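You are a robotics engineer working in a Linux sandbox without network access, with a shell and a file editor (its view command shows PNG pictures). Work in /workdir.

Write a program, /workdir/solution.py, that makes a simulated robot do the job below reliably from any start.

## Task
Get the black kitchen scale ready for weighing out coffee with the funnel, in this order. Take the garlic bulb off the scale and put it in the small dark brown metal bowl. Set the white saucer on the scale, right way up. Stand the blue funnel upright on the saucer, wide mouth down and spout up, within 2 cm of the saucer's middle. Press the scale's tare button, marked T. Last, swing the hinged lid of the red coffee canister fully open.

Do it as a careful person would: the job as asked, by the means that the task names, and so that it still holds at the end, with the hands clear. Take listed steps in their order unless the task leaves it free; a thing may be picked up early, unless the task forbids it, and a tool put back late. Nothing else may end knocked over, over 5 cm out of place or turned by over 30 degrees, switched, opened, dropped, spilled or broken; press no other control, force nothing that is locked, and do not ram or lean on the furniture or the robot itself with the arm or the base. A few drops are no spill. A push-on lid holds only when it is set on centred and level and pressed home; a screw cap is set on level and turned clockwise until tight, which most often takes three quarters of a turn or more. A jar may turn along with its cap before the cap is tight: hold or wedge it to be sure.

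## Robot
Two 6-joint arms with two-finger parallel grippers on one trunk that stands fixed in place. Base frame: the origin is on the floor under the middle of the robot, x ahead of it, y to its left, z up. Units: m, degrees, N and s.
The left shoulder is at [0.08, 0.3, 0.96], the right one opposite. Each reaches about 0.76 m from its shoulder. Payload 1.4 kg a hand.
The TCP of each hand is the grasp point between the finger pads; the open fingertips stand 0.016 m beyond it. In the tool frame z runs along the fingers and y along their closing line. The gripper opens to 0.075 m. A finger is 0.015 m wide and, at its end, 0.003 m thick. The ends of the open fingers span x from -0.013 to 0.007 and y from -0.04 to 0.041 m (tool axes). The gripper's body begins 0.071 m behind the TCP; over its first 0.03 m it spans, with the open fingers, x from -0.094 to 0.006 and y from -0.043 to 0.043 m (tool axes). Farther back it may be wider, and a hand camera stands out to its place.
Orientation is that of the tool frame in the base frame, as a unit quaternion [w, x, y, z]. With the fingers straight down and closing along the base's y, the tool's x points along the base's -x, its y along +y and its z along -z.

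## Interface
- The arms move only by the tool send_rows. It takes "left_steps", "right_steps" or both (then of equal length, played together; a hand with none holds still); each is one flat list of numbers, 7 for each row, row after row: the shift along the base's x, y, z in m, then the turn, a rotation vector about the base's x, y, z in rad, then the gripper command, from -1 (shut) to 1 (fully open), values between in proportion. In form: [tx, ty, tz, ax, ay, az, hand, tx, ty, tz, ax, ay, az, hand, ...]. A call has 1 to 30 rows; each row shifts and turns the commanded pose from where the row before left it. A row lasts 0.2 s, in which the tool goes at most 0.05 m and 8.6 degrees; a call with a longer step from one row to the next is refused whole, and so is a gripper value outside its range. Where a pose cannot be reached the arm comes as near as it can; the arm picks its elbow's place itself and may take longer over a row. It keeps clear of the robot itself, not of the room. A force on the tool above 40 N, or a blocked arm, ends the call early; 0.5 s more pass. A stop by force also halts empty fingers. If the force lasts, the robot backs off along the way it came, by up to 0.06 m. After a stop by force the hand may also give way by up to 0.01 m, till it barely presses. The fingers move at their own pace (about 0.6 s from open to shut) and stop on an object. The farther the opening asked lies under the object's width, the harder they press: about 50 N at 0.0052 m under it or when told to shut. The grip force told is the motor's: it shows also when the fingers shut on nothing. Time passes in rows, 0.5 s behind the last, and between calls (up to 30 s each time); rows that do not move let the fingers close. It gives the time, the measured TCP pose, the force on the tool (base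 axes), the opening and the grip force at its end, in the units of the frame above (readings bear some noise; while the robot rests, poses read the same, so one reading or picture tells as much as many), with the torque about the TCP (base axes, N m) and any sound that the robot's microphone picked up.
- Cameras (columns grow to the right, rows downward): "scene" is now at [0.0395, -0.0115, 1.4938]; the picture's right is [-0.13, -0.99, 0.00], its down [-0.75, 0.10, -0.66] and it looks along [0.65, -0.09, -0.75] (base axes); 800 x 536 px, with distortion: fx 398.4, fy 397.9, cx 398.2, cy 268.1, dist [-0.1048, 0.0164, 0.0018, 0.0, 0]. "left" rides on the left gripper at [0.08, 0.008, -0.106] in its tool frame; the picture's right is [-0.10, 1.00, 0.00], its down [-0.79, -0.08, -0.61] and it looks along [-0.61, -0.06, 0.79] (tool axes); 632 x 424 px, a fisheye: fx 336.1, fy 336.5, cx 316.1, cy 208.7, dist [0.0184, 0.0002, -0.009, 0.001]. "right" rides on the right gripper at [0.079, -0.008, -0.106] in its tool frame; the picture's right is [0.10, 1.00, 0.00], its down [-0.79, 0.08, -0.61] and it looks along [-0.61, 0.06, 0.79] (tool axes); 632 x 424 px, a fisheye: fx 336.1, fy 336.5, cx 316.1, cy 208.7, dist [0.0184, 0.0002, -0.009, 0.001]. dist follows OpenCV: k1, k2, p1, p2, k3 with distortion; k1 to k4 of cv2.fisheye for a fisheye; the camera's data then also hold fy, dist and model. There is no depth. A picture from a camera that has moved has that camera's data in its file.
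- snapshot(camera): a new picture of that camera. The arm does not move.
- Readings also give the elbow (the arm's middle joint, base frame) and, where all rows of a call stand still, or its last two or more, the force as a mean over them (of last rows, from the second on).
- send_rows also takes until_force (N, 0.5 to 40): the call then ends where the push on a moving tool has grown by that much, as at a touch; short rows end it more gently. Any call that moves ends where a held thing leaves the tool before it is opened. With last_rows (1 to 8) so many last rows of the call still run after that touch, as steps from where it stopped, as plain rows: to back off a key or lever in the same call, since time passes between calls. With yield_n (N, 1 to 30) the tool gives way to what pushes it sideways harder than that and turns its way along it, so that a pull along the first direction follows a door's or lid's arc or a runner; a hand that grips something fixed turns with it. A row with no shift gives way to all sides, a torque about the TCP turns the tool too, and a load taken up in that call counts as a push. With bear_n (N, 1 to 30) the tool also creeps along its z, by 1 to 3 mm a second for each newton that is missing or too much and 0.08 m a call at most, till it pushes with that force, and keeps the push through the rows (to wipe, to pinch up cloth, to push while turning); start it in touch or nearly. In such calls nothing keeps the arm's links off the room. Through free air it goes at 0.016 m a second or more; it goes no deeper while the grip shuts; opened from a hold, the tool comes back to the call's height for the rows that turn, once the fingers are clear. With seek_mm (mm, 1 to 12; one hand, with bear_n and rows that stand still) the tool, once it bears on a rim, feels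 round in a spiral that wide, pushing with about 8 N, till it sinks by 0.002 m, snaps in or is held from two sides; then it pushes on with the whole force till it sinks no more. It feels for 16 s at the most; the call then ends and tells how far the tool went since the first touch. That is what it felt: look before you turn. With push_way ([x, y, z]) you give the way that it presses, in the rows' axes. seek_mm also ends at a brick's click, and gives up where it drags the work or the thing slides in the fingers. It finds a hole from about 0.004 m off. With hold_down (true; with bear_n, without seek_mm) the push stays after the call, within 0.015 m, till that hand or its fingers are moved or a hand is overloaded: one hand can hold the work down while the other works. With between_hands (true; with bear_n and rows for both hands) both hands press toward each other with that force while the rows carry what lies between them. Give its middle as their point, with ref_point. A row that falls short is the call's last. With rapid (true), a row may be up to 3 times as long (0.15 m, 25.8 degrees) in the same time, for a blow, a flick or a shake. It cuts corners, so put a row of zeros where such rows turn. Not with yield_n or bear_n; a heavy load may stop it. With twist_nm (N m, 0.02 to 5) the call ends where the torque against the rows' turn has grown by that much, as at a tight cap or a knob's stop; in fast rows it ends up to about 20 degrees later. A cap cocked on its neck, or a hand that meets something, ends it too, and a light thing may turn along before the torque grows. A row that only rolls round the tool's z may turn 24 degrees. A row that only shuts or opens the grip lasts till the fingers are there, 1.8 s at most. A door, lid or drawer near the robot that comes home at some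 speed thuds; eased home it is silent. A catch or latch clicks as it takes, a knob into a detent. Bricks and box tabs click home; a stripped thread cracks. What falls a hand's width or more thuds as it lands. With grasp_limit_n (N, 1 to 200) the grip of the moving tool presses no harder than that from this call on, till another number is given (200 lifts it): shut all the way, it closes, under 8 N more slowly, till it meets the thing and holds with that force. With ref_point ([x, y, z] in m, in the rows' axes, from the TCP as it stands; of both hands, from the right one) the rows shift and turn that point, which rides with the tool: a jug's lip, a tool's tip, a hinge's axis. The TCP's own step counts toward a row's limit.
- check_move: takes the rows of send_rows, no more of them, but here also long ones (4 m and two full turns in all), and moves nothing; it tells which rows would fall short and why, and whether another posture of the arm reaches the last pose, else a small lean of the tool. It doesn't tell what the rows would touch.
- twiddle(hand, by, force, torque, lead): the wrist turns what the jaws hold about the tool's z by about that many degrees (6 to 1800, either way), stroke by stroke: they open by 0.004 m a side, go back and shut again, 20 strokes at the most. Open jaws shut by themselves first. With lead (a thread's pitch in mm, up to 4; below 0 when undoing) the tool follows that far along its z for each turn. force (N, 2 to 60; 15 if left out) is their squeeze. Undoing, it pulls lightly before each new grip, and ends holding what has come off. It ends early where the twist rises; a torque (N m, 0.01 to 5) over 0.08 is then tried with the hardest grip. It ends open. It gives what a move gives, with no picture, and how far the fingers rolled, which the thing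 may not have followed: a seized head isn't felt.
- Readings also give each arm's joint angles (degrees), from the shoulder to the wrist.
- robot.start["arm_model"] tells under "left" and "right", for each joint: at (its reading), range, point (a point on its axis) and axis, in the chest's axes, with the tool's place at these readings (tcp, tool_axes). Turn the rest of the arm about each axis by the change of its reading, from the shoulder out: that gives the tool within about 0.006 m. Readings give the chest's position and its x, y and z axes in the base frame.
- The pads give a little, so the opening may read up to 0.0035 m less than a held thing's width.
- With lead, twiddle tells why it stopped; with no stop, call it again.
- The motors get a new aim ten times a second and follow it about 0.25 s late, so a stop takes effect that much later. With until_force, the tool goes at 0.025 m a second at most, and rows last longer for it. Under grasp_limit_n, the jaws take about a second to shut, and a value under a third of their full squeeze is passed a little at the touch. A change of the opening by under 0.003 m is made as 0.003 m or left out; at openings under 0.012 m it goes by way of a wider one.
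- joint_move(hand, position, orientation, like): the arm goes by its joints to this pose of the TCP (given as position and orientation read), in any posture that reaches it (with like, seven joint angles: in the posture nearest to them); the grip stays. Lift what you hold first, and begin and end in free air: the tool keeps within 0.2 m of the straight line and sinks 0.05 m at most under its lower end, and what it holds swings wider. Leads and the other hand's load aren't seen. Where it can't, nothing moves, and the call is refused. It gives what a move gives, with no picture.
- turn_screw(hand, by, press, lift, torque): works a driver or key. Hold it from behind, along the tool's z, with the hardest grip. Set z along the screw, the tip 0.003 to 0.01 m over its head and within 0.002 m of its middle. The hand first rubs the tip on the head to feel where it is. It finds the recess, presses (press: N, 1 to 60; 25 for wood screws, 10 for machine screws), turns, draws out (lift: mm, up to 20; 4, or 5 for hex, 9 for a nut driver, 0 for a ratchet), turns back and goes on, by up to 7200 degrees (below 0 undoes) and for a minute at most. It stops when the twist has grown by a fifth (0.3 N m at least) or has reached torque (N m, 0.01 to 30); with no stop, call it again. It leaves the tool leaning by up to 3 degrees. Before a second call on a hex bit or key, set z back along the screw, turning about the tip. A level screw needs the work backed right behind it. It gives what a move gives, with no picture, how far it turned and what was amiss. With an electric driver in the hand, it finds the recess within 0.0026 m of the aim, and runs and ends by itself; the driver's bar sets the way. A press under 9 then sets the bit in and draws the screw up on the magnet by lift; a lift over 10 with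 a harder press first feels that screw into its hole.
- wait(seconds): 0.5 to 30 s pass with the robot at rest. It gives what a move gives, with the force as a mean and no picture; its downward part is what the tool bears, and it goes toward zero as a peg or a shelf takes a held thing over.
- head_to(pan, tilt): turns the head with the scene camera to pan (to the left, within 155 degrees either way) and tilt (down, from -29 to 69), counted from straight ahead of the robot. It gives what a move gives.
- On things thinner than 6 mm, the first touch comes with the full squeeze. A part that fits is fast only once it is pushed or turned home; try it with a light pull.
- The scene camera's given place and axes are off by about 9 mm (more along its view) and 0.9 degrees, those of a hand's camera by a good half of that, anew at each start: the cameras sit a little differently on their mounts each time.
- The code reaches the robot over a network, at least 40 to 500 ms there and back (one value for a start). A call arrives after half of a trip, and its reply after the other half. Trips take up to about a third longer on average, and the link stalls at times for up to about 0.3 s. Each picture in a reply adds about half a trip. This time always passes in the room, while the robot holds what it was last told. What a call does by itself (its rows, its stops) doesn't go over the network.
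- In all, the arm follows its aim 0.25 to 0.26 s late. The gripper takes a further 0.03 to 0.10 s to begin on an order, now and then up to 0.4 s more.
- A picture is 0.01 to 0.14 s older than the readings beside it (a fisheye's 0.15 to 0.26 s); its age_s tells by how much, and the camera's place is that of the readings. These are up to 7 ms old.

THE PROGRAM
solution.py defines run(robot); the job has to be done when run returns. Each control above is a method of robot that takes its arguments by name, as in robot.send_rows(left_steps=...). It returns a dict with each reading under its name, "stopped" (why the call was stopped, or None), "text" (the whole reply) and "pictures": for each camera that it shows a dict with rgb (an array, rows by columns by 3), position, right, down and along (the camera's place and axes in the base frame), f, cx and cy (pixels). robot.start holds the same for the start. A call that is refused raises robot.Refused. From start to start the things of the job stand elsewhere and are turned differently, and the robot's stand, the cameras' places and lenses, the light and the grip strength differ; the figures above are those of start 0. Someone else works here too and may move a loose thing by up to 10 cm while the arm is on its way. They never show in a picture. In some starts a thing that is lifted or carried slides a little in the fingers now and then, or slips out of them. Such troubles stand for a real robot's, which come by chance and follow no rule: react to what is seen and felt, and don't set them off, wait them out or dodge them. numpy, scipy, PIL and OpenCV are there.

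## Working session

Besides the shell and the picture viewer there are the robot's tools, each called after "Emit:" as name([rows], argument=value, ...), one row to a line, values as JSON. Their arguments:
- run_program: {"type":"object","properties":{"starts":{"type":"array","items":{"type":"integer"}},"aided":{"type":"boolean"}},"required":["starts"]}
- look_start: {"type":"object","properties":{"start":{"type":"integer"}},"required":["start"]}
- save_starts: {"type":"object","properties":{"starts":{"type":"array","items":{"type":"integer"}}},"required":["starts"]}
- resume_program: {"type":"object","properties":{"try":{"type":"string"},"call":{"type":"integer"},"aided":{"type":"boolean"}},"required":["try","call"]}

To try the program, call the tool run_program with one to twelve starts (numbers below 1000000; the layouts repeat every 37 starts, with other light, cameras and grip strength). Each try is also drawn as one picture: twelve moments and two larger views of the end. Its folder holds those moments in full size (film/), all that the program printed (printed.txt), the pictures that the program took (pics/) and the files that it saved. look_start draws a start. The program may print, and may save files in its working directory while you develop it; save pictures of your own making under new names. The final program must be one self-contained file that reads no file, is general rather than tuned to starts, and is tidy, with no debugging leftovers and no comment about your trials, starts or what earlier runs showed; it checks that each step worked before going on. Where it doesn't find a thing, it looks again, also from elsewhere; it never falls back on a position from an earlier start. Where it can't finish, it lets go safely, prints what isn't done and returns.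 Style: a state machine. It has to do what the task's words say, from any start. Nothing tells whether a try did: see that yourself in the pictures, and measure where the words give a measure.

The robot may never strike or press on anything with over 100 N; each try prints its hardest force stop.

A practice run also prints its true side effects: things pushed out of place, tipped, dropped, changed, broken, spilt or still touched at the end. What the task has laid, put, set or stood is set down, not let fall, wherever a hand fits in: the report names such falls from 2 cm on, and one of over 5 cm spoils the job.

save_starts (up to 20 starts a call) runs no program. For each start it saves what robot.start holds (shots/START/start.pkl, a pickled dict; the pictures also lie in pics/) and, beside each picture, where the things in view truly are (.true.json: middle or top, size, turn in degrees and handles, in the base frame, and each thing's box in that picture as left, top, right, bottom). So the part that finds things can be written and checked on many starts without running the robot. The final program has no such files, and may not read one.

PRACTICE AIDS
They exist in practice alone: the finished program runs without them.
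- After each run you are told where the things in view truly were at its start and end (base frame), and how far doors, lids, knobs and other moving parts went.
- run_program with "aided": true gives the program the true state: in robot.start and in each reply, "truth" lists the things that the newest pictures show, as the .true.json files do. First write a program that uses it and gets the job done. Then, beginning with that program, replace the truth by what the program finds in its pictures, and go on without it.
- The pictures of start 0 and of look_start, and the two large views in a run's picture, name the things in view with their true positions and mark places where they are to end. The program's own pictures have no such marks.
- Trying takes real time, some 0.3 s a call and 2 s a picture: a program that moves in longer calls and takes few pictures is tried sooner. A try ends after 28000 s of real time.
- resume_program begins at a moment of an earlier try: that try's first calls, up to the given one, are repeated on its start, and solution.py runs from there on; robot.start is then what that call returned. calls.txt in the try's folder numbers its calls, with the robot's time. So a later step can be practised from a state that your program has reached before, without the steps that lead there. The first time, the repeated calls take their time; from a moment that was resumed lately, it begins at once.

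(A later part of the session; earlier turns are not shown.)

Emit:
run_program(starts=[2000,2001,2002,2003,2004,2005,2006,2007,2008,2009,2010,2011])

```text
start 2000: the program ran to its end; ended at 415 s after 329 calls; force stops 0; side effects: none; picture: runs/040_start2000/film.png
truly, at the start (base frame, m): garlic middle [0.632, 0.006, 0.936], turned -103.0 degrees; copper bowl middle [0.453, -0.265, 0.93], turned -108.0 degrees; saucer middle [0.46, 0.276, 0.911], turned -4.0 degrees; kitchen scale pan top [0.598, 0.0, 0.918], turned -90.0 degrees; funnel middle [0.629, -0.199, 0.962], turned -90.0 degrees; kitchen scale tare button middle [0.494, -0.055, 0.919], slid to -0.0 (shut 0.0, open 0.002); coffee canister lid middle [0.658, 0.2, 0.989], turned to -0.0 degrees (shut 0.0, open 105.0); silicone pot grip middle [0.35, -0.542, 1.051], turned -90.0 degrees; front right gas knob middle [0.56, 0.55, 0.919], turned to 0.0 degrees (shut 0.0, open 180.0); coffee canister middle [0.66, 0.2, 0.942], turned -90.0 degrees; matches box middle [0.68, -0.34, 0.915], turned -90.0 degrees; utensil unit top drawer middle [0.644, -0.215, 0.719], slid to 0.0 (shut 0.0, open 0.43); kitchen scale middle [0.58, 0.0, 0.909], turned -90.0 degrees; back right gas knob middle [0.56, 0.613, 0.919], turned to 0.0 degrees (shut 0.0, open 180.0)
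truly, at the end (base frame, m): garlic middle [0.449, -0.269, 0.924], turned -129.0 degrees; copper bowl middle [0.453, -0.265, 0.93], turned -108.0 degrees; saucer middle [0.597, -0.003, 0.929], turned -24.0 degrees; funnel middle [0.601, -0.011, 1.001], turned -72.0 degrees; kitchen scale tare button middle [0.494, -0.055, 0.919], slid to -0.0 (shut 0.0, open 0.002); coffee canister lid middle [0.717, 0.198, 1.03], turned to 105.0 degrees (shut 0.0, open 105.0); silicone pot grip middle [0.35, -0.542, 1.051], turned -90.0 degrees; oven function knob middle [0.391, -0.577, 1.18], turned to 0.0 degrees (shut 0.0, open 120.0); silicone pot grip middle [0.35, -0.626, 1.051], turned -90.0 degrees; front right gas knob middle [0.56, 0.55, 0.919], turned to 0.0 degrees (shut 0.0, open 180.0); strainer middle [0.6, -0.423, 1.291], turned -90.0 degrees; coffee canister middle [0.663, 0.203, 0.942], turned -96.0 degrees
truly, parts that move: kitchen scale tare button slides from 0 (shut) to 2 (open) mm: -0 at the start, -0 to 2 on the way, -0 at the end; coffee canister lid turns from 0 (shut) to 105 (open) degrees: -0 at the start, -0 to 105 on the way, 105 at the end; front right gas knob turns from 0 (shut) to 180 (open) degrees: 0 at the start, 0 to 0 on the way, 0 at the end; utensil unit top drawer slides from 0 (shut) to 430 (open) mm: 0 at the start, 0 to 0 on the way, 0 at the end; back right gas knob turns from 0 (shut) to 180 (open) degrees: 0 at the start, 0 to 0 on the way, 0 at the end; oven function knob turns from 0 (shut) to 120 (open) degrees: 0 at the start, 0 to 0 on the way, 0 at the end; back middle gas knob turns from 0 (shut) to 180 (open) degrees: 0 at the start, 0 to 0 on the way, 0 at the end; kettle whistle turns from 0 (shut) to 70 (open) degrees: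 -0 at the start, -0 to -0 on the way, -0 at the end
The scale is ready and the canister is open.

start 2001: the program ran to its end; ended at 512 s after 350 calls; force stops 0; side effects: none; picture: runs/040_start2001/film.png
truly, at the start (base frame, m): garlic middle [0.599, -0.031, 0.936], turned -111.0 degrees; copper bowl middle [0.461, -0.217, 0.93], turned -80.0 degrees; saucer middle [0.473, 0.205, 0.911], turned -27.0 degrees; kitchen scale pan top [0.598, -0.05, 0.918], turned -90.0 degrees; funnel middle [0.618, -0.231, 0.962], turned -90.0 degrees; kitchen scale tare button middle [0.494, -0.105, 0.919], slid to -0.0 (shut 0.0, open 0.002); coffee canister lid middle [0.658, 0.15, 0.989], turned to -0.0 degrees (shut 0.0, open 105.0); front right gas knob middle [0.56, 0.5, 0.919], turned to 0.0 degrees (shut 0.0, open 180.0); silicone pot grip middle [0.35, -0.592, 1.051], turned -90.0 degrees; back right gas knob middle [0.56, 0.563, 0.919], turned to 0.0 degrees (shut 0.0, open 180.0); kitchen scale middle [0.58, -0.05, 0.909], turned -90.0 degrees; utensil unit top drawer middle [0.644, -0.265, 0.719], slid to 0.0 (shut 0.0, open 0.43); matches box middle [0.68, -0.39, 0.915], turned -90.0 degrees; coffee canister middle [0.66, 0.15, 0.942], turned -90.0 degrees; back middle gas knob middle [0.56, 0.625, 0.919], turned to 0.0 degrees (shut 0.0, open 180.0); silicone pot grip middle [0.35, -0.676, 1.051], turned -90.0 degrees
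truly, at the end (base frame, m): garlic middle [0.459, -0.222, 0.924], turned -131.0 degrees; copper bowl middle [0.461, -0.217, 0.93], turned -80.0 degrees; saucer middle [0.598, -0.052, 0.929], turned -47.0 degrees; funnel middle [0.599, -0.062, 1.001], turned -82.0 degrees; kitchen scale tare button middle [0.494, -0.105, 0.919], slid to -0.0 (shut 0.0, open 0.002); coffee canister lid middle [0.72, 0.141, 1.03], turned to 105.0 degrees (shut 0.0, open 105.0); silicone pot grip middle [0.35, -0.592, 1.051], turned -90.0 degrees; oven function knob middle [0.391, -0.628, 1.18], turned to 0.0 degrees (shut 0.0, open 120.0); silicone pot grip middle [0.35, -0.676, 1.051], turned -90.0 degrees; front right gas knob middle [0.56, 0.5, 0.919], turned to 0.0 degrees (shut 0.0, open 180.0); back right gas knob middle [0.56, 0.563, 0.919], turned to 0.0 degrees (shut 0.0, open 180.0)
truly, parts that move: kitchen scale tare button slides from 0 (shut) to 2 (open) mm: -0 at the start, -0 to 2 on the way, -0 at the end; coffee canister lid turns from 0 (shut) to 105 (open) degrees: -0 at the start, -0 to 105 on the way, 105 at the end; front right gas knob turns from 0 (shut) to 180 (open) degrees: 0 at the start, 0 to 0 on the way, 0 at the end; back right gas knob turns from 0 (shut) to 180 (open) degrees: 0 at the start, 0 to 0 on the way, 0 at the end; utensil unit top drawer slides from 0 (shut) to 430 (open) mm: 0 at the start, 0 to 0 on the way, 0 at the end; back middle gas knob turns from 0 (shut) to 180 (open) degrees: 0 at the start, 0 to 0 on the way, 0 at the end; oven function knob turns from 0 (shut) to 120 (open) degrees: 0 at the start, 0 to 0 on the way, 0 at the end; kettle whistle turns from 0 (shut) to 70 (open) degrees: -0 at the start, -0 to -0 on the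 way, -0 at the end
Setback: the left arm was stopped: stopped in row 11 (left hand): the held thing left the tool; the commanded pose is now the measured one.
The scale is ready and the canister is open.

start 2002: the program ran to its end; ended at 550 s after 327 calls; force stops 0; side effects: none; picture: runs/040_start2002/film.png
truly, at the start (base frame, m): garlic middle [0.559, 0.024, 0.936], turned -76.0 degrees; copper bowl middle [0.501, -0.187, 0.93], turned 1.0 degrees; saucer middle [0.526, 0.243, 0.911], turned 99.0 degrees; kitchen scale pan top [0.598, 0.05, 0.918], turned -90.0 degrees; funnel middle [0.623, -0.161, 0.962], turned -90.0 degrees; kitchen scale tare button middle [0.494, -0.005, 0.919], slid to -0.0 (shut 0.0, open 0.002); coffee canister lid middle [0.658, 0.25, 0.989], turned to -0.0 degrees (shut 0.0, open 105.0); silicone pot grip middle [0.35, -0.492, 1.051], turned -90.0 degrees; silicone pot grip middle [0.35, -0.575, 1.051], turned -90.0 degrees; coffee canister middle [0.66, 0.25, 0.942], turned -90.0 degrees; kitchen scale middle [0.58, 0.05, 0.909], turned -90.0 degrees; matches box middle [0.68, -0.29, 0.915], turned -90.0 degrees; oven function knob middle [0.391, -0.527, 1.18], turned to 0.0 degrees (shut 0.0, open 120.0); front right gas knob middle [0.56, 0.6, 0.919], turned to 0.0 degrees (shut 0.0, open 180.0); printed tea towel middle [0.35, -0.682, 0.968], its own corners [[0.34, -0.624, 0.824], [0.345, -0.733, 0.823], [0.353, -0.736, 0.862], [0.359, -0.625, 0.859]], 6% lying open; utensil unit top drawer middle [0.644, -0.165, 0.719], slid to 0.0 (shut 0.0, open 0.43)
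truly, at the end (base frame, m): garlic middle [0.499, -0.19, 0.924], turned -94.0 degrees; copper bowl middle [0.501, -0.187, 0.93], turned 2.0 degrees; saucer middle [0.598, 0.048, 0.929], turned 82.0 degrees; kitchen scale pan top [0.598, 0.05, 0.918], turned -90.0 degrees; funnel middle [0.594, 0.036, 1.0], turned -103.0 degrees; kitchen scale tare button middle [0.494, -0.005, 0.919], slid to -0.0 (shut 0.0, open 0.002); coffee canister lid middle [0.713, 0.244, 1.03], turned to 105.0 degrees (shut 0.0, open 105.0); silicone pot grip middle [0.35, -0.492, 1.051], turned -90.0 degrees; silicone pot grip middle [0.35, -0.575, 1.051], turned -90.0 degrees; oven function knob middle [0.391, -0.527, 1.18], turned to 0.0 degrees (shut 0.0, open 120.0); printed tea towel middle [0.35, -0.682, 0.968], its own corners [[0.34, -0.624, 0.824], [0.345, -0.733, 0.823], [0.353, -0.736, 0.862], [0.359, -0.625, 0.859]], 6% lying open; strainer middle [0.6, -0.373, 1.291], turned -90.0 degrees; coffee canister middle [0.659, 0.247, 0.942], turned -94.0 degrees; kitchen scale middle [0.58, 0.05, 0.909], turned -90.0 degrees
truly, parts that move: kitchen scale tare button slides from 0 (shut) to 2 (open) mm: -0 at the start, -0 to 2 on the way, -0 at the end; coffee canister lid turns from 0 (shut) to 105 (open) degrees: -0 at the start, -0 to 105 on the way, 105 at the end; oven function knob turns from 0 (shut) to 120 (open) degrees: 0 at the start, 0 to 0 on the way, 0 at the end; front right gas knob turns from 0 (shut) to 180 (open) degrees: 0 at the start, 0 to 0 on the way, 0 at the end; utensil unit top drawer slides from 0 (shut) to 430 (open) mm: 0 at the start, 0 to 0 on the way, 0 at the end; oven door turns from 0 (shut) to 88 (open) degrees: -0 at the start, -0 to -0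 on the way, -0 at the end; utensil unit second drawer slides from 0 (shut) to 430 (open) mm: 0 at the start, 0 to 0 on the way, 0 at the end; back right gas knob turns from 0 (shut) to 180 (open) degrees: 0 at the start, 0 to 0 on the way, 0 at the end
The scale is ready and the canister is open.

start 2003: the program ran to its end; ended at 519 s after 352 calls; force stops 0; side effects: none; picture: runs/040_start2003/film.png
truly, at the start (base frame, m): garlic middle [0.574, -0.034, 0.936], turned -8.0 degrees; copper bowl middle [0.454, -0.242, 0.93], turned 63.0 degrees; saucer middle [0.488, 0.199, 0.911], turned -39.0 degrees; kitchen scale pan top [0.598, 0.0, 0.918], turned -90.0 degrees; funnel middle [0.662, -0.174, 0.962], turned -90.0 degrees; kitchen scale tare button middle [0.494, -0.055, 0.919], slid to -0.0 (shut 0.0, open 0.002); coffee canister lid middle [0.658, 0.2, 0.989], turned to -0.0 degrees (shut 0.0, open 105.0); silicone pot grip middle [0.35, -0.542, 1.051], turned -90.0 degrees; front right gas knob middle [0.56, 0.55, 0.919], turned to 0.0 degrees (shut 0.0, open 180.0); coffee canister middle [0.66, 0.2, 0.942], turned -90.0 degrees; silicone pot grip middle [0.35, -0.626, 1.051], turned -90.0 degrees; matches box middle [0.68, -0.34, 0.915], turned -90.0 degrees; utensil unit top drawer middle [0.644, -0.215, 0.719], slid to 0.0 (shut 0.0, open 0.43); kitchen scale middle [0.58, 0.0, 0.909], turned -90.0 degrees; back right gas knob middle [0.56, 0.613, 0.919], turned to 0.0 degrees (shut 0.0, open 180.0); oven function knob middle [0.391, -0.577, 1.18], turned to 0.0 degrees (shut 0.0, open 120.0)
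truly, at the end (base frame, m): garlic middle [0.458, -0.242, 0.924], turned -39.0 degrees; copper bowl middle [0.454, -0.242, 0.93], turned 63.0 degrees; saucer middle [0.597, -0.004, 0.929], turned -57.0 degrees; funnel middle [0.599, -0.013, 1.001], turned -75.0 degrees; kitchen scale tare button middle [0.494, -0.055, 0.919], slid to -0.0 (shut 0.0, open 0.002); coffee canister lid middle [0.713, 0.192, 1.03], turned to 105.0 degrees (shut 0.0, open 105.0); silicone pot grip middle [0.35, -0.542, 1.051], turned -90.0 degrees; silicone pot grip middle [0.35, -0.626, 1.051], turned -90.0 degrees; oven function knob middle [0.391, -0.577, 1.18], turned to 0.0 degrees (shut 0.0, open 120.0); strainer middle [0.6, -0.423, 1.291], turned -90.0 degrees; front right gas knob middle [0.56, 0.55, 0.919], turned to 0.0 degrees (shut 0.0, open 180.0); printed tea towel middle [0.35, -0.732, 0.968], its own corners [[0.34, -0.674, 0.824], [0.345, -0.783, 0.823], [0.353, -0.786, 0.862], [0.359, -0.675, 0.859]], 6% lying open
truly, parts that move: kitchen scale tare button slides from 0 (shut) to 2 (open) mm: -0 at the start, -0 to 2 on the way, -0 at the end; coffee canister lid turns from 0 (shut) to 105 (open) degrees: -0 at the start, -0 to 105 on the way, 105 at the end; front right gas knob turns from 0 (shut) to 180 (open) degrees: 0 at the start, 0 to 0 on the way, 0 at the end; utensil unit top drawer slides from 0 (shut) to 430 (open) mm: 0 at the start, 0 to 0 on the way, 0 at the end; back right gas knob turns from 0 (shut) to 180 (open) degrees: 0 at the start, 0 to 0 on the way, 0 at the end; oven function knob turns from 0 (shut) to 120 (open) degrees: 0 at the start, 0 to 0 on the way, 0 at the end; back middle gas knob turns from 0 (shut) to 180 (open) degrees: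 0 at the start, 0 to 0 on the way, 0 at the end; kettle whistle turns from 0 (shut) to 70 (open) degrees: -0 at the start, -0 to -0 on the way, -0 at the end
Setback: the saucer is not where it was.
The scale is ready and the canister is open.

start 2004: the program ran to its end; ended at 490 s after 337 calls; force stops 0; side effects: none; picture: runs/040_start2004/film.png
truly, at the start (base frame, m): garlic middle [0.61, 0.055, 0.936], turned 0.0 degrees; copper bowl middle [0.463, -0.261, 0.93], turned -22.0 degrees; saucer middle [0.501, 0.178, 0.911], turned -175.0 degrees; kitchen scale pan top [0.598, 0.0, 0.918], turned -90.0 degrees; funnel middle [0.622, -0.179, 0.962], turned -90.0 degrees; kitchen scale tare button middle [0.494, -0.055, 0.919], slid to -0.0 (shut 0.0, open 0.002); coffee canister lid middle [0.658, 0.2, 0.989], turned to -0.0 degrees (shut 0.0, open 105.0); silicone pot grip middle [0.35, -0.542, 1.051], turned -90.0 degrees; front right gas knob middle [0.56, 0.55, 0.919], turned to 0.0 degrees (shut 0.0, open 180.0); coffee canister middle [0.66, 0.2, 0.942], turned -90.0 degrees; silicone pot grip middle [0.35, -0.626, 1.051], turned -90.0 degrees; matches box middle [0.68, -0.34, 0.915], turned -90.0 degrees; utensil unit top drawer middle [0.644, -0.215, 0.719], slid to 0.0 (shut 0.0, open 0.43); back right gas knob middle [0.56, 0.613, 0.919], turned to 0.0 degrees (shut 0.0, open 180.0); kitchen scale middle [0.58, 0.0, 0.909], turned -90.0 degrees; oven function knob middle [0.391, -0.577, 1.18], turned to 0.0 degrees (shut 0.0, open 120.0)
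truly, at the end (base frame, m): garlic middle [0.465, -0.261, 0.923], turned -40.0 degrees; copper bowl middle [0.463, -0.261, 0.93], turned -23.0 degrees; saucer middle [0.596, -0.005, 0.929], turned 174.0 degrees; kitchen scale pan top [0.598, 0.0, 0.918], turned -90.0 degrees; funnel middle [0.6, -0.014, 1.001], turned -75.0 degrees; kitchen scale tare button middle [0.494, -0.055, 0.919], slid to -0.0 (shut 0.0, open 0.002); coffee canister lid middle [0.715, 0.193, 1.03], turned to 105.0 degrees (shut 0.0, open 105.0); silicone pot grip middle [0.35, -0.542, 1.051], turned -90.0 degrees; oven function knob middle [0.391, -0.577, 1.18], turned to 0.0 degrees (shut 0.0, open 120.0); silicone pot grip middle [0.35, -0.626, 1.051], turned -90.0 degrees; front right gas knob middle [0.56, 0.55, 0.919], turned to 0.0 degrees (shut 0.0, open 180.0); strainer middle [0.6, -0.423, 1.291], turned -90.0 degrees; coffee canister middle [0.661, 0.197, 0.942], turned -95.0 degrees
truly, parts that move: kitchen scale tare button slides from 0 (shut) to 2 (open) mm: -0 at the start, -0 to 2 on the way, -0 at the end; coffee canister lid turns from 0 (shut) to 105 (open) degrees: -0 at the start, -0 to 105 on the way, 105 at the end; front right gas knob turns from 0 (shut) to 180 (open) degrees: 0 at the start, 0 to 0 on the way, 0 at the end; utensil unit top drawer slides from 0 (shut) to 430 (open) mm: 0 at the start, 0 to 0 on the way, 0 at the end; back right gas knob turns from 0 (shut) to 180 (open) degrees: 0 at the start, 0 to 0 on the way, 0 at the end; oven function knob turns from 0 (shut) to 120 (open) degrees: 0 at the start, 0 to 0 on the way, 0 at the end; kettle whistle turns from 0 (shut) to 70 (open) degrees: -0 at the start, -0 to -0 on the way, -0 at the end
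The scale is ready and the canister is open.

start 2005: the program ran to its end; ended at 398 s after 317 calls; force stops 0; side effects: none; picture: runs/040_start2005/film.png
truly, at the start (base frame, m): garlic middle [0.493, 0.042, 0.936], turned 162.0 degrees; copper bowl middle [0.369, -0.187, 0.93], turned -42.0 degrees; saucer middle [0.371, 0.219, 0.911], turned 108.0 degrees; kitchen scale pan top [0.498, 0.0, 0.918], turned -90.0 degrees; funnel middle [0.574, -0.219, 0.962], turned -90.0 degrees; kitchen scale tare button middle [0.394, -0.055, 0.919], slid to -0.0 (shut 0.0, open 0.002); coffee canister lid middle [0.558, 0.2, 0.989], turned to -0.0 degrees (shut 0.0, open 105.0); matches box middle [0.58, -0.34, 0.915], turned -90.0 degrees; strainer middle [0.5, -0.423, 1.291], turned -90.0 degrees; wooden spoon middle [0.747, -0.198, 1.05], turned -162.0 degrees; front right gas knob middle [0.46, 0.55, 0.919], turned to 0.0 degrees (shut 0.0, open 180.0); tea strainer middle [0.67, -0.434, 1.279], turned -90.0 degrees; kitchen scale middle [0.48, 0.0, 0.909], turned -90.0 degrees; spoon crock middle [0.795, -0.2, 0.975], turned -90.0 degrees; back middle gas knob middle [0.46, 0.675, 0.919], turned to 0.0 degrees (shut 0.0, open 180.0); utensil unit top drawer middle [0.544, -0.215, 0.719], slid to 0.0 (shut 0.0, open 0.43)
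truly, at the end (base frame, m): garlic middle [0.363, -0.186, 0.924], turned 140.0 degrees; copper bowl middle [0.369, -0.187, 0.93], turned -42.0 degrees; saucer middle [0.499, -0.001, 0.929], turned 92.0 degrees; funnel middle [0.504, -0.012, 1.0], turned -67.0 degrees; kitchen scale tare button middle [0.394, -0.055, 0.919], slid to -0.0 (shut 0.0, open 0.002); coffee canister lid middle [0.616, 0.19, 1.03], turned to 105.0 degrees (shut 0.0, open 105.0); silicone pot grip middle [0.25, -0.542, 1.051], turned -90.0 degrees; silicone pot grip middle [0.25, -0.626, 1.051], turned -90.0 degrees; coffee canister middle [0.562, 0.195, 0.942], turned -95.0 degrees; strainer middle [0.5, -0.423, 1.291], turned -90.0 degrees; front right gas knob middle [0.46, 0.55, 0.919], turned to 0.0 degrees (shut 0.0, open 180.0); matches box middle [0.58, -0.34, 0.915], turned -90.0 degrees; kitchen scale middle [0.48, 0.0, 0.909], turned -90.0 degrees; back right gas knob middle [0.46, 0.612, 0.919], turned to 0.0 degrees (shut 0.0, open 180.0); printed tea towel middle [0.25, -0.732, 0.968], its own corners [[0.24, -0.674, 0.824], [0.245, -0.783, 0.823], [0.253, -0.786, 0.862], [0.259, -0.675, 0.859]], 6% lying open
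truly, parts that move: kitchen scale tare button slides from 0 (shut) to 2 (open) mm: -0 at the start, -0 to 2 on the way, -0 at the end; coffee canister lid turns from 0 (shut) to 105 (open) degrees: -0 at the start, -0 to 105 on the way, 105 at the end; front right gas knob turns from 0 (shut) to 180 (open) degrees: 0 at the start, 0 to 0 on the way, 0 at the end; back middle gas knob turns from 0 (shut) to 180 (open) degrees: 0 at the start, 0 to 0 on the way, 0 at the end; utensil unit top drawer slides from 0 (shut) to 430 (open) mm: 0 at the start, 0 to 0 on the way, 0 at the end; oven function knob turns from 0 (shut) to 120 (open) degrees: 0 at the start, 0 to 0 on the way, 0 at the end; back right gas knob turns from 0 (shut) to 180 (open) degrees: 0 at the start, 0 to 0 on the way, 0 at the end; kettle whistle turns from 0 (shut) to 70 (open) degrees: -0 at the start, -0 to -0 on the way, -0 at the end
The scale is ready and the canister is open.

start 2006: the program ran to its end; ended at 396 s after 331 calls; force stops 0; side effects: none; picture: runs/040_start2006/film.png
truly, at the start (base frame, m): garlic middle [0.521, 0.062, 0.936], turned -27.0 degrees; copper bowl middle [0.413, -0.215, 0.93], turned 155.0 degrees; saucer middle [0.382, 0.211, 0.911], turned -15.0 degrees; kitchen scale pan top [0.498, 0.0, 0.918], turned -90.0 degrees; funnel middle [0.569, -0.214, 0.962], turned -90.0 degrees; kitchen scale tare button middle [0.394, -0.055, 0.919], slid to -0.0 (shut 0.0, open 0.002); coffee canister lid middle [0.558, 0.2, 0.989], turned to -0.0 degrees (shut 0.0, open 105.0); matches box middle [0.58, -0.34, 0.915], turned -90.0 degrees; wooden spoon middle [0.747, -0.198, 1.05], turned -162.0 degrees; strainer middle [0.5,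 -0.423, 1.291], turned -90.0 degrees; coffee canister middle [0.56, 0.2, 0.942], turned -90.0 degrees; front right gas knob middle [0.46, 0.55, 0.919], turned to 0.0 degrees (shut 0.0, open 180.0); kitchen scale middle [0.48, 0.0, 0.909], turned -90.0 degrees; spoon crock middle [0.795, -0.2, 0.975], turned -90.0 degrees; utensil unit top drawer middle [0.544, -0.215, 0.719], slid to 0.0 (shut 0.0, open 0.43); tea strainer middle [0.67, -0.434, 1.279], turned -90.0 degrees
truly, at the end (base frame, m): garlic middle [0.419, -0.22, 0.924], turned -55.0 degrees; copper bowl middle [0.414, -0.215, 0.93], turned 154.0 degrees; saucer middle [0.499, 0.0, 0.929], turned -30.0 degrees; funnel middle [0.503, -0.01, 1.001], turned -67.0 degrees; kitchen scale tare button middle [0.394, -0.055, 0.919], slid to -0.0 (shut 0.0, open 0.002); coffee canister lid middle [0.612, 0.193, 1.03], turned to 105.0 degrees (shut 0.0, open 105.0); silicone pot grip middle [0.25, -0.542, 1.051], turned -90.0 degrees; silicone pot grip middle [0.25, -0.626, 1.051], turned -90.0 degrees; coffee canister middle [0.558, 0.199, 0.942], turned -97.0 degrees; strainer middle [0.5, -0.423, 1.291], turned -90.0 degrees; front right gas knob middle [0.46, 0.55, 0.919], turned to 0.0 degrees (shut 0.0, open 180.0); matches box middle [0.58, -0.34, 0.915], turned -90.0 degrees; kitchen scale middle [0.48, 0.0, 0.909], turned -90.0 degrees; back right gas knob middle [0.46, 0.612, 0.919], turned to 0.0 degrees (shut 0.0, open 180.0); printed tea towel middle [0.25, -0.732, 0.968], its own corners [[0.24, -0.674, 0.824], [0.245, -0.783, 0.823], [0.253, -0.786, 0.862], [0.259, -0.675, 0.859]], 6% lying open
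truly, parts that move: kitchen scale tare button slides from 0 (shut) to 2 (open) mm: -0 at the start, -0 to 2 on the way, -0 at the end; coffee canister lid turns from 0 (shut) to 105 (open) degrees: -0 at the start, -0 to 105 on the way, 105 at the end; front right gas knob turns from 0 (shut) to 180 (open) degrees: 0 at the start, 0 to 0 on the way, 0 at the end; utensil unit top drawer slides from 0 (shut) to 430 (open) mm: 0 at the start, 0 to 0 on the way, 0 at the end; back right gas knob turns from 0 (shut) to 180 (open) degrees: 0 at the start, 0 to 0 on the way, 0 at the end; oven function knob turns from 0 (shut) to 120 (open) degrees: 0 at the start, 0 to 0 on the way, 0 at the end; kettle whistle turns from 0 (shut) to 70 (open) degrees: -0 at the start, -0 to -0 on the way, -0 at the end
The scale is ready and the canister is open.

start 2007: the program ran to its end; ended at 436 s after 344 calls; force stops 0; side effects: none; picture: runs/040_start2007/film.png
truly, at the start (base frame, m): garlic middle [0.573, 0.042, 0.936], turned 177.0 degrees; copper bowl middle [0.496, -0.303, 0.93], turned -137.0 degrees; saucer middle [0.464, 0.183, 0.911], turned 12.0 degrees; kitchen scale pan top [0.598, 0.0, 0.918], turned -90.0 degrees; funnel middle [0.643, -0.171, 0.962], turned -90.0 degrees; kitchen scale tare button middle [0.494, -0.055, 0.919], slid to -0.0 (shut 0.0, open 0.002); coffee canister lid middle [0.658, 0.2, 0.989], turned to -0.0 degrees (shut 0.0, open 105.0); silicone pot grip middle [0.35, -0.542, 1.051], turned -90.0 degrees; front right gas knob middle [0.56, 0.55, 0.919], turned to 0.0 degrees (shut 0.0, open 180.0); coffee canister middle [0.66, 0.2, 0.942], turned -90.0 degrees; silicone pot grip middle [0.35, -0.626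, 1.051], turned -90.0 degrees; matches box middle [0.68, -0.34, 0.915], turned -90.0 degrees; utensil unit top drawer middle [0.644, -0.215, 0.719], slid to 0.0 (shut 0.0, open 0.43); back right gas knob middle [0.56, 0.613, 0.919], turned to 0.0 degrees (shut 0.0, open 180.0); kitchen scale middle [0.58, 0.0, 0.909], turned -90.0 degrees; oven function knob middle [0.391, -0.577, 1.18], turned to 0.0 degrees (shut 0.0, open 120.0)
truly, at the end (base frame, m): garlic middle [0.49, -0.305, 0.924], turned 140.0 degrees; copper bowl middle [0.496, -0.303, 0.93], turned -137.0 degrees; saucer middle [0.598, -0.002, 0.929], turned 2.0 degrees; funnel middle [0.602, -0.014, 1.0], turned -73.0 degrees; kitchen scale tare button middle [0.494, -0.055, 0.919], slid to -0.0 (shut 0.0, open 0.002); coffee canister lid middle [0.714, 0.191, 1.03], turned to 105.0 degrees (shut 0.0, open 105.0); silicone pot grip middle [0.35, -0.542, 1.051], turned -90.0 degrees; oven function knob middle [0.391, -0.577, 1.18], turned to 0.0 degrees (shut 0.0, open 120.0); silicone pot grip middle [0.35, -0.626, 1.051], turned -90.0 degrees; front right gas knob middle [0.56, 0.55, 0.919], turned to 0.0 degrees (shut 0.0, open 180.0); strainer middle [0.6, -0.423, 1.291], turned -90.0 degrees
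truly, parts that move: kitchen scale tare button slides from 0 (shut) to 2 (open) mm: -0 at the start, -0 to 2 on the way, -0 at the end; coffee canister lid turns from 0 (shut) to 105 (open) degrees: -0 at the start, -0 to 105 on the way, 105 at the end; front right gas knob turns from 0 (shut) to 180 (open) degrees: 0 at the start, 0 to 0 on the way, 0 at the end; utensil unit top drawer slides from 0 (shut) to 430 (open) mm: 0 at the start, 0 to 0 on the way, 0 at the end; back right gas knob turns from 0 (shut) to 180 (open) degrees: 0 at the start, 0 to 0 on the way, 0 at the end; oven function knob turns from 0 (shut) to 120 (open) degrees: 0 at the start, 0 to 0 on the way, 0 at the end; utensil unit second drawer slides from 0 (shut) to 430 (open) mm: 0 at the start, 0 to 0 on the way, 0 at the end; kettle whistle turns from 0 (shut) to 70 (open) degrees: -0 at the start, -0 to -0 on the way, -0 at the end
Setback: the funnel is not where it was.
The scale is ready and the canister is open.

start 2008: the program ran to its end; ended at 527 s after 345 calls; force stops 0; side effects: none; picture: runs/040_start2008/film.png
truly, at the start (base frame, m): garlic middle [0.524, 0.084, 0.936], turned 107.0 degrees; copper bowl middle [0.46, -0.117, 0.93], turned 57.0 degrees; saucer middle [0.498, 0.293, 0.911], turned -179.0 degrees; kitchen scale pan top [0.598, 0.05, 0.918], turned -90.0 degrees; funnel middle [0.67, -0.167, 0.962], turned -90.0 degrees; kitchen scale tare button middle [0.494, -0.005, 0.919], slid to -0.0 (shut 0.0, open 0.002); coffee canister lid middle [0.658, 0.25, 0.989], turned to -0.0 degrees (shut 0.0, open 105.0); silicone pot grip middle [0.35, -0.492, 1.051], turned -90.0 degrees; silicone pot grip middle [0.35, -0.575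, 1.051], turned -90.0 degrees; coffee canister middle [0.66, 0.25, 0.942], turned -90.0 degrees; kitchen scale middle [0.58, 0.05, 0.909], turned -90.0 degrees; matches box middle [0.68, -0.29, 0.915], turned -90.0 degrees; oven function knob middle [0.391, -0.527, 1.18], turned to 0.0 degrees (shut 0.0, open 120.0); printed tea towel middle [0.35, -0.682, 0.968], its own corners [[0.34, -0.624, 0.824], [0.345, -0.733, 0.823], [0.353, -0.736, 0.862], [0.359, -0.625, 0.859]], 6% lying open; front right gas knob middle [0.56, 0.6, 0.919], turned to 0.0 degrees (shut 0.0, open 180.0); utensil unit top drawer middle [0.644, -0.165, 0.719], slid to 0.0 (shut 0.0, open 0.43)
truly, at the end (base frame, m): garlic middle [0.456, -0.114, 0.924], turned 86.0 degrees; copper bowl middle [0.46, -0.117, 0.93], turned 57.0 degrees; saucer middle [0.6, 0.046, 0.929], turned 157.0 degrees; kitchen scale pan top [0.598, 0.05, 0.918], turned -90.0 degrees; funnel middle [0.603, 0.036, 1.0], turned -72.0 degrees; kitchen scale tare button middle [0.494, -0.005, 0.919], slid to -0.0 (shut 0.0, open 0.002); coffee canister lid middle [0.717, 0.244, 1.03], turned to 105.0 degrees (shut 0.0, open 105.0); silicone pot grip middle [0.35, -0.492, 1.051], turned -90.0 degrees; silicone pot grip middle [0.35, -0.575, 1.051], turned -90.0 degrees; oven function knob middle [0.391, -0.527, 1.18], turned to 0.0 degrees (shut 0.0, open 120.0); printed tea towel middle [0.35, -0.682, 0.968], its own corners [[0.34, -0.624, 0.824], [0.345, -0.733, 0.823], [0.353, -0.736, 0.862], [0.359, -0.625, 0.859]], 6% lying open; strainer middle [0.6, -0.373, 1.291], turned -90.0 degrees; kitchen scale middle [0.58, 0.05, 0.909], turned -90.0 degrees
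truly, parts that move: kitchen scale tare button slides from 0 (shut) to 2 (open) mm: -0 at the start, -0 to 2 on the way, -0 at the end; coffee canister lid turns from 0 (shut) to 105 (open) degrees: -0 at the start, -0 to 105 on the way, 105 at the end; oven function knob turns from 0 (shut) to 120 (open) degrees: 0 at the start, 0 to 0 on the way, 0 at the end; front right gas knob turns from 0 (shut) to 180 (open) degrees: 0 at the start, 0 to 0 on the way, 0 at the end; utensil unit top drawer slides from 0 (shut) to 430 (open) mm: 0 at the start, 0 to 0 on the way, 0 at the end; oven door turns from 0 (shut) to 88 (open) degrees: -0 at the start, -0 to -0 on the way, -0 at the end; utensil unit second drawer slides from 0 (shut) to 430 (open) mm: 0 at the start, 0 to 0 on the way, 0 at the end; back right gas knob turns from 0 (shut) to 180 (open) degrees: 0 at the start, 0 to 0 on the way, 0 at the end
Setback: the funnel is not where it was.
The scale is ready and the canister is open.

start 2009: the program ran to its end; ended at 429 s after 319 calls; force stops 0; side effects: none; picture: runs/040_start2009/film.png
truly, at the start (base frame, m): garlic middle [0.591, -0.011, 0.936], turned -119.0 degrees; copper bowl middle [0.486, -0.272, 0.93], turned 157.0 degrees; saucer middle [0.48, 0.256, 0.911], turned -146.0 degrees; kitchen scale pan top [0.598, 0.0, 0.918], turned -90.0 degrees; funnel middle [0.658, -0.195, 0.962], turned -90.0 degrees; kitchen scale tare button middle [0.494, -0.055, 0.919], slid to -0.0 (shut 0.0, open 0.002); coffee canister lid middle [0.658, 0.2, 0.989], turned to -0.0 degrees (shut 0.0, open 105.0); silicone pot grip middle [0.35, -0.542, 1.051], turned -90.0 degrees; front right gas knob middle [0.56, 0.55,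 0.919], turned to 0.0 degrees (shut 0.0, open 180.0); coffee canister middle [0.66, 0.2, 0.942], turned -90.0 degrees; matches box middle [0.68, -0.34, 0.915], turned -90.0 degrees; utensil unit top drawer middle [0.644, -0.215, 0.719], slid to 0.0 (shut 0.0, open 0.43); kitchen scale middle [0.58, 0.0, 0.909], turned -90.0 degrees; back right gas knob middle [0.56, 0.613, 0.919], turned to 0.0 degrees (shut 0.0, open 180.0)
truly, at the end (base frame, m): garlic middle [0.479, -0.277, 0.924], turned -145.0 degrees; copper bowl middle [0.486, -0.272, 0.93], turned 157.0 degrees; saucer middle [0.597, -0.002, 0.929], turned -166.0 degrees; funnel middle [0.601, -0.013, 1.0], turned -73.0 degrees; kitchen scale tare button middle [0.494, -0.055, 0.919], slid to -0.0 (shut 0.0, open 0.002); coffee canister lid middle [0.715, 0.198, 1.03], turned to 105.0 degrees (shut 0.0, open 105.0); silicone pot grip middle [0.35, -0.542, 1.051], turned -90.0 degrees; oven function knob middle [0.391, -0.577, 1.18], turned to 0.0 degrees (shut 0.0, open 120.0); silicone pot grip middle [0.35, -0.626, 1.051], turned -90.0 degrees; front right gas knob middle [0.56, 0.55, 0.919], turned to 0.0 degrees (shut 0.0, open 180.0); strainer middle [0.6, -0.423, 1.291], turned -90.0 degrees; coffee canister middle [0.661, 0.202, 0.942], turned -94.0 degrees; printed tea towel middle [0.35, -0.732, 0.968], its own corners [[0.34, -0.674, 0.824], [0.345, -0.783, 0.823], [0.353, -0.786, 0.862], [0.359, -0.675, 0.859]], 6% lying open
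truly, parts that move: kitchen scale tare button slides from 0 (shut) to 2 (open) mm: -0 at the start, -0 to 2 on the way, -0 at the end; coffee canister lid turns from 0 (shut) to 105 (open) degrees: -0 at the start, -0 to 105 on the way, 105 at the end; front right gas knob turns from 0 (shut) to 180 (open) degrees: 0 at the start, 0 to 0 on the way, 0 at the end; utensil unit top drawer slides from 0 (shut) to 430 (open) mm: 0 at the start, 0 to 0 on the way, 0 at the end; back right gas knob turns from 0 (shut) to 180 (open) degrees: 0 at the start, 0 to 0 on the way, 0 at the end; oven function knob turns from 0 (shut) to 120 (open) degrees: 0 at the start, 0 to 0 on the way, 0 at the end; back middle gas knob turns from 0 (shut) to 180 (open) degrees: 0 at the start, 0 to 0 on the way, 0 at the end; kettle whistle turns from 0 (shut) to 70 (open) degrees: -0 at the start, -0 to -0 on the way, -0 at the end
The scale is ready and the canister is open.

start 2010: the program ran to its end; ended at 522 s after 331 calls; force stops 0; side effects: none; picture: runs/040_start2010/film.png
truly, at the start (base frame, m): garlic middle [0.607, -0.035, 0.936], turned 151.0 degrees; copper bowl middle [0.534, -0.271, 0.93], turned -89.0 degrees; saucer middle [0.531, 0.236, 0.911], turned -61.0 degrees; kitchen scale pan top [0.648, 0.0, 0.918], turned -90.0 degrees; funnel middle [0.715, -0.206, 0.962], turned -90.0 degrees; kitchen scale tare button middle [0.544, -0.055, 0.919], slid to -0.0 (shut 0.0, open 0.002); coffee canister lid middle [0.708, 0.2, 0.989], turned to -0.0 degrees (shut 0.0, open 105.0); silicone pot grip middle [0.4, -0.542, 1.051], turned -90.0 degrees; front right gas knob middle [0.61, 0.55, 0.919], turned to 0.0 degrees (shut 0.0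, open 180.0); coffee canister middle [0.71, 0.2, 0.942], turned -90.0 degrees; back right gas knob middle [0.61, 0.613, 0.919], turned to 0.0 degrees (shut 0.0, open 180.0); kitchen scale middle [0.63, 0.0, 0.909], turned -90.0 degrees; matches box middle [0.73, -0.34, 0.915], turned -90.0 degrees; back middle gas knob middle [0.61, 0.675, 0.919], turned to 0.0 degrees (shut 0.0, open 180.0); utensil unit top drawer middle [0.694, -0.215, 0.719], slid to 0.0 (shut 0.0, open 0.43); printed tea towel middle [0.4, -0.732, 0.968], its own corners [[0.39, -0.674, 0.824], [0.395, -0.783, 0.823], [0.403, -0.786, 0.862], [0.409, -0.675, 0.859]], 6% lying open
truly, at the end (base frame, m): garlic middle [0.53, -0.266, 0.924], turned 132.0 degrees; copper bowl middle [0.534, -0.271, 0.93], turned -89.0 degrees; saucer middle [0.647, -0.003, 0.929], turned -77.0 degrees; funnel middle [0.653, -0.012, 1.0], turned -59.0 degrees; kitchen scale tare button middle [0.544, -0.055, 0.919], slid to -0.0 (shut 0.0, open 0.002); coffee canister lid middle [0.768, 0.194, 1.03], turned to 105.0 degrees (shut 0.0, open 105.0); silicone pot grip middle [0.4, -0.542, 1.051], turned -90.0 degrees; silicone pot grip middle [0.4, -0.626, 1.051], turned -90.0 degrees; oven function knob middle [0.441, -0.577, 1.18], turned to 0.0 degrees (shut 0.0, open 120.0)
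truly, parts that move: kitchen scale tare button slides from 0 (shut) to 2 (open) mm: -0 at the start, -0 to 2 on the way, -0 at the end; coffee canister lid turns from 0 (shut) to 105 (open) degrees: -0 at the start, -0 to 105 on the way, 105 at the end; front right gas knob turns from 0 (shut) to 180 (open) degrees: 0 at the start, 0 to 0 on the way, 0 at the end; back right gas knob turns from 0 (shut) to 180 (open) degrees: 0 at the start, 0 to 0 on the way, 0 at the end; back middle gas knob turns from 0 (shut) to 180 (open) degrees: 0 at the start, 0 to 0 on the way, 0 at the end; utensil unit top drawer slides from 0 (shut) to 430 (open) mm: 0 at the start, 0 to 0 on the way, 0 at the end; oven function knob turns from 0 (shut) to 120 (open) degrees: 0 at the start, 0 to 0 on the way, 0 at the end; utensil unit second drawer slides from 0 (shut) to 430 (open) mm: 0 at the start, 0 to 0 on the way, 0 at the end
The scale is ready and the canister is open.

start 2011: the program ran to its end; ended at 439 s after 364 calls; force stops 0; side effects: none; picture: runs/040_start2011/film.png
truly, at the start (base frame, m): garlic middle [0.522, 0.024, 0.936], turned 86.0 degrees; copper bowl middle [0.451, -0.257, 0.93], turned 90.0 degrees; saucer middle [0.526, 0.24, 0.911], turned 81.0 degrees; kitchen scale pan top [0.598, 0.0, 0.918], turned -90.0 degrees; funnel middle [0.626, -0.225, 0.962], turned -90.0 degrees; kitchen scale tare button middle [0.494, -0.055, 0.919], slid to -0.0 (shut 0.0, open 0.002); coffee canister lid middle [0.658, 0.2, 0.989], turned to -0.0 degrees (shut 0.0, open 105.0); silicone pot grip middle [0.35, -0.542, 1.051], turned -90.0 degrees; front right gas knob middle [0.56, 0.55, 0.919], turned to 0.0 degrees (shut 0.0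, open 180.0); coffee canister middle [0.66, 0.2, 0.942], turned -90.0 degrees; matches box middle [0.68, -0.34, 0.915], turned -90.0 degrees; utensil unit top drawer middle [0.644, -0.215, 0.719], slid to 0.0 (shut 0.0, open 0.43); silicone pot grip middle [0.35, -0.626, 1.051], turned -90.0 degrees; back right gas knob middle [0.56, 0.613, 0.919], turned to 0.0 degrees (shut 0.0, open 180.0); kitchen scale middle [0.58, 0.0, 0.909], turned -90.0 degrees; oven function knob middle [0.391, -0.577, 1.18], turned to 0.0 degrees (shut 0.0, open 120.0)
truly, at the end (base frame, m): garlic middle [0.45, -0.253, 0.924], turned 47.0 degrees; copper bowl middle [0.451, -0.257, 0.93], turned 90.0 degrees; saucer middle [0.598, -0.003, 0.929], turned 59.0 degrees; funnel middle [0.601, -0.011, 1.001], turned -70.0 degrees; kitchen scale tare button middle [0.494, -0.055, 0.919], slid to -0.0 (shut 0.0, open 0.002); coffee canister lid middle [0.722, 0.195, 1.03], turned to 105.0 degrees (shut 0.0, open 105.0); silicone pot grip middle [0.35, -0.542, 1.051], turned -90.0 degrees; silicone pot grip middle [0.35, -0.626, 1.051], turned -90.0 degrees; oven function knob middle [0.391, -0.577, 1.18], turned to 0.0 degrees (shut 0.0, open 120.0); front right gas knob middle [0.56, 0.55, 0.919], turned to 0.0 degrees (shut 0.0, open 180.0); strainer middle [0.6, -0.423, 1.291], turned -90.0 degrees
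truly, parts that move: kitchen scale tare button slides from 0 (shut) to 2 (open) mm: -0 at the start, -0 to 2 on the way, -0 at the end; coffee canister lid turns from 0 (shut) to 105 (open) degrees: -0 at the start, -0 to 105 on the way, 105 at the end; front right gas knob turns from 0 (shut) to 180 (open) degrees: 0 at the start, 0 to 0 on the way, 0 at the end; utensil unit top drawer slides from 0 (shut) to 430 (open) mm: 0 at the start, 0 to 0 on the way, 0 at the end; back right gas knob turns from 0 (shut) to 180 (open) degrees: 0 at the start, 0 to 0 on the way, 0 at the end; oven function knob turns from 0 (shut) to 120 (open) degrees: 0 at the start, 0 to 0 on the way, 0 at the end; back middle gas knob turns from 0 (shut) to 180 (open) degrees: 0 at the start, 0 to 0 on the way, 0 at the end; kettle whistle turns from 0 (shut) to 70 (open) degrees: -0 at the start, -0 to -0 on the way, -0 at the end
Setback: the left arm was stopped: stopped in row 11 (left hand): the held thing left the tool; the commanded pose is now the measured one.
The scale is ready and the canister is open.
```

```bash
cd /workdir; cat dev/ends.py; python3 dev/ends.py 040
```

```text
import sys,glob,os,cv2,numpy as np
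tiles=[]
for d in sorted(glob.glob('/workdir/runs/'+sys.argv[1]+'*')):
    f=sorted(glob.glob(d+'/pics/*scene*.png'))[-1]
    im=cv2.imread(f)[90:350,210:590]
    im=cv2.resize(im,None,fx=1.1,fy=1.1,interpolation=cv2.INTER_CUBIC)
    cv2.putText(im,os.path.basename(d)[9:],(4,18),0,0.6,(0,255,255),2); tiles.append(im)
while len(tiles)%4: tiles.append(np.zeros_like(tiles[0]))
cv2.imwrite('/workdir/pics/ends.png',np.vstack([np.hstack(tiles[i:i+4]) for i in range(0,len(tiles),4)]))
```

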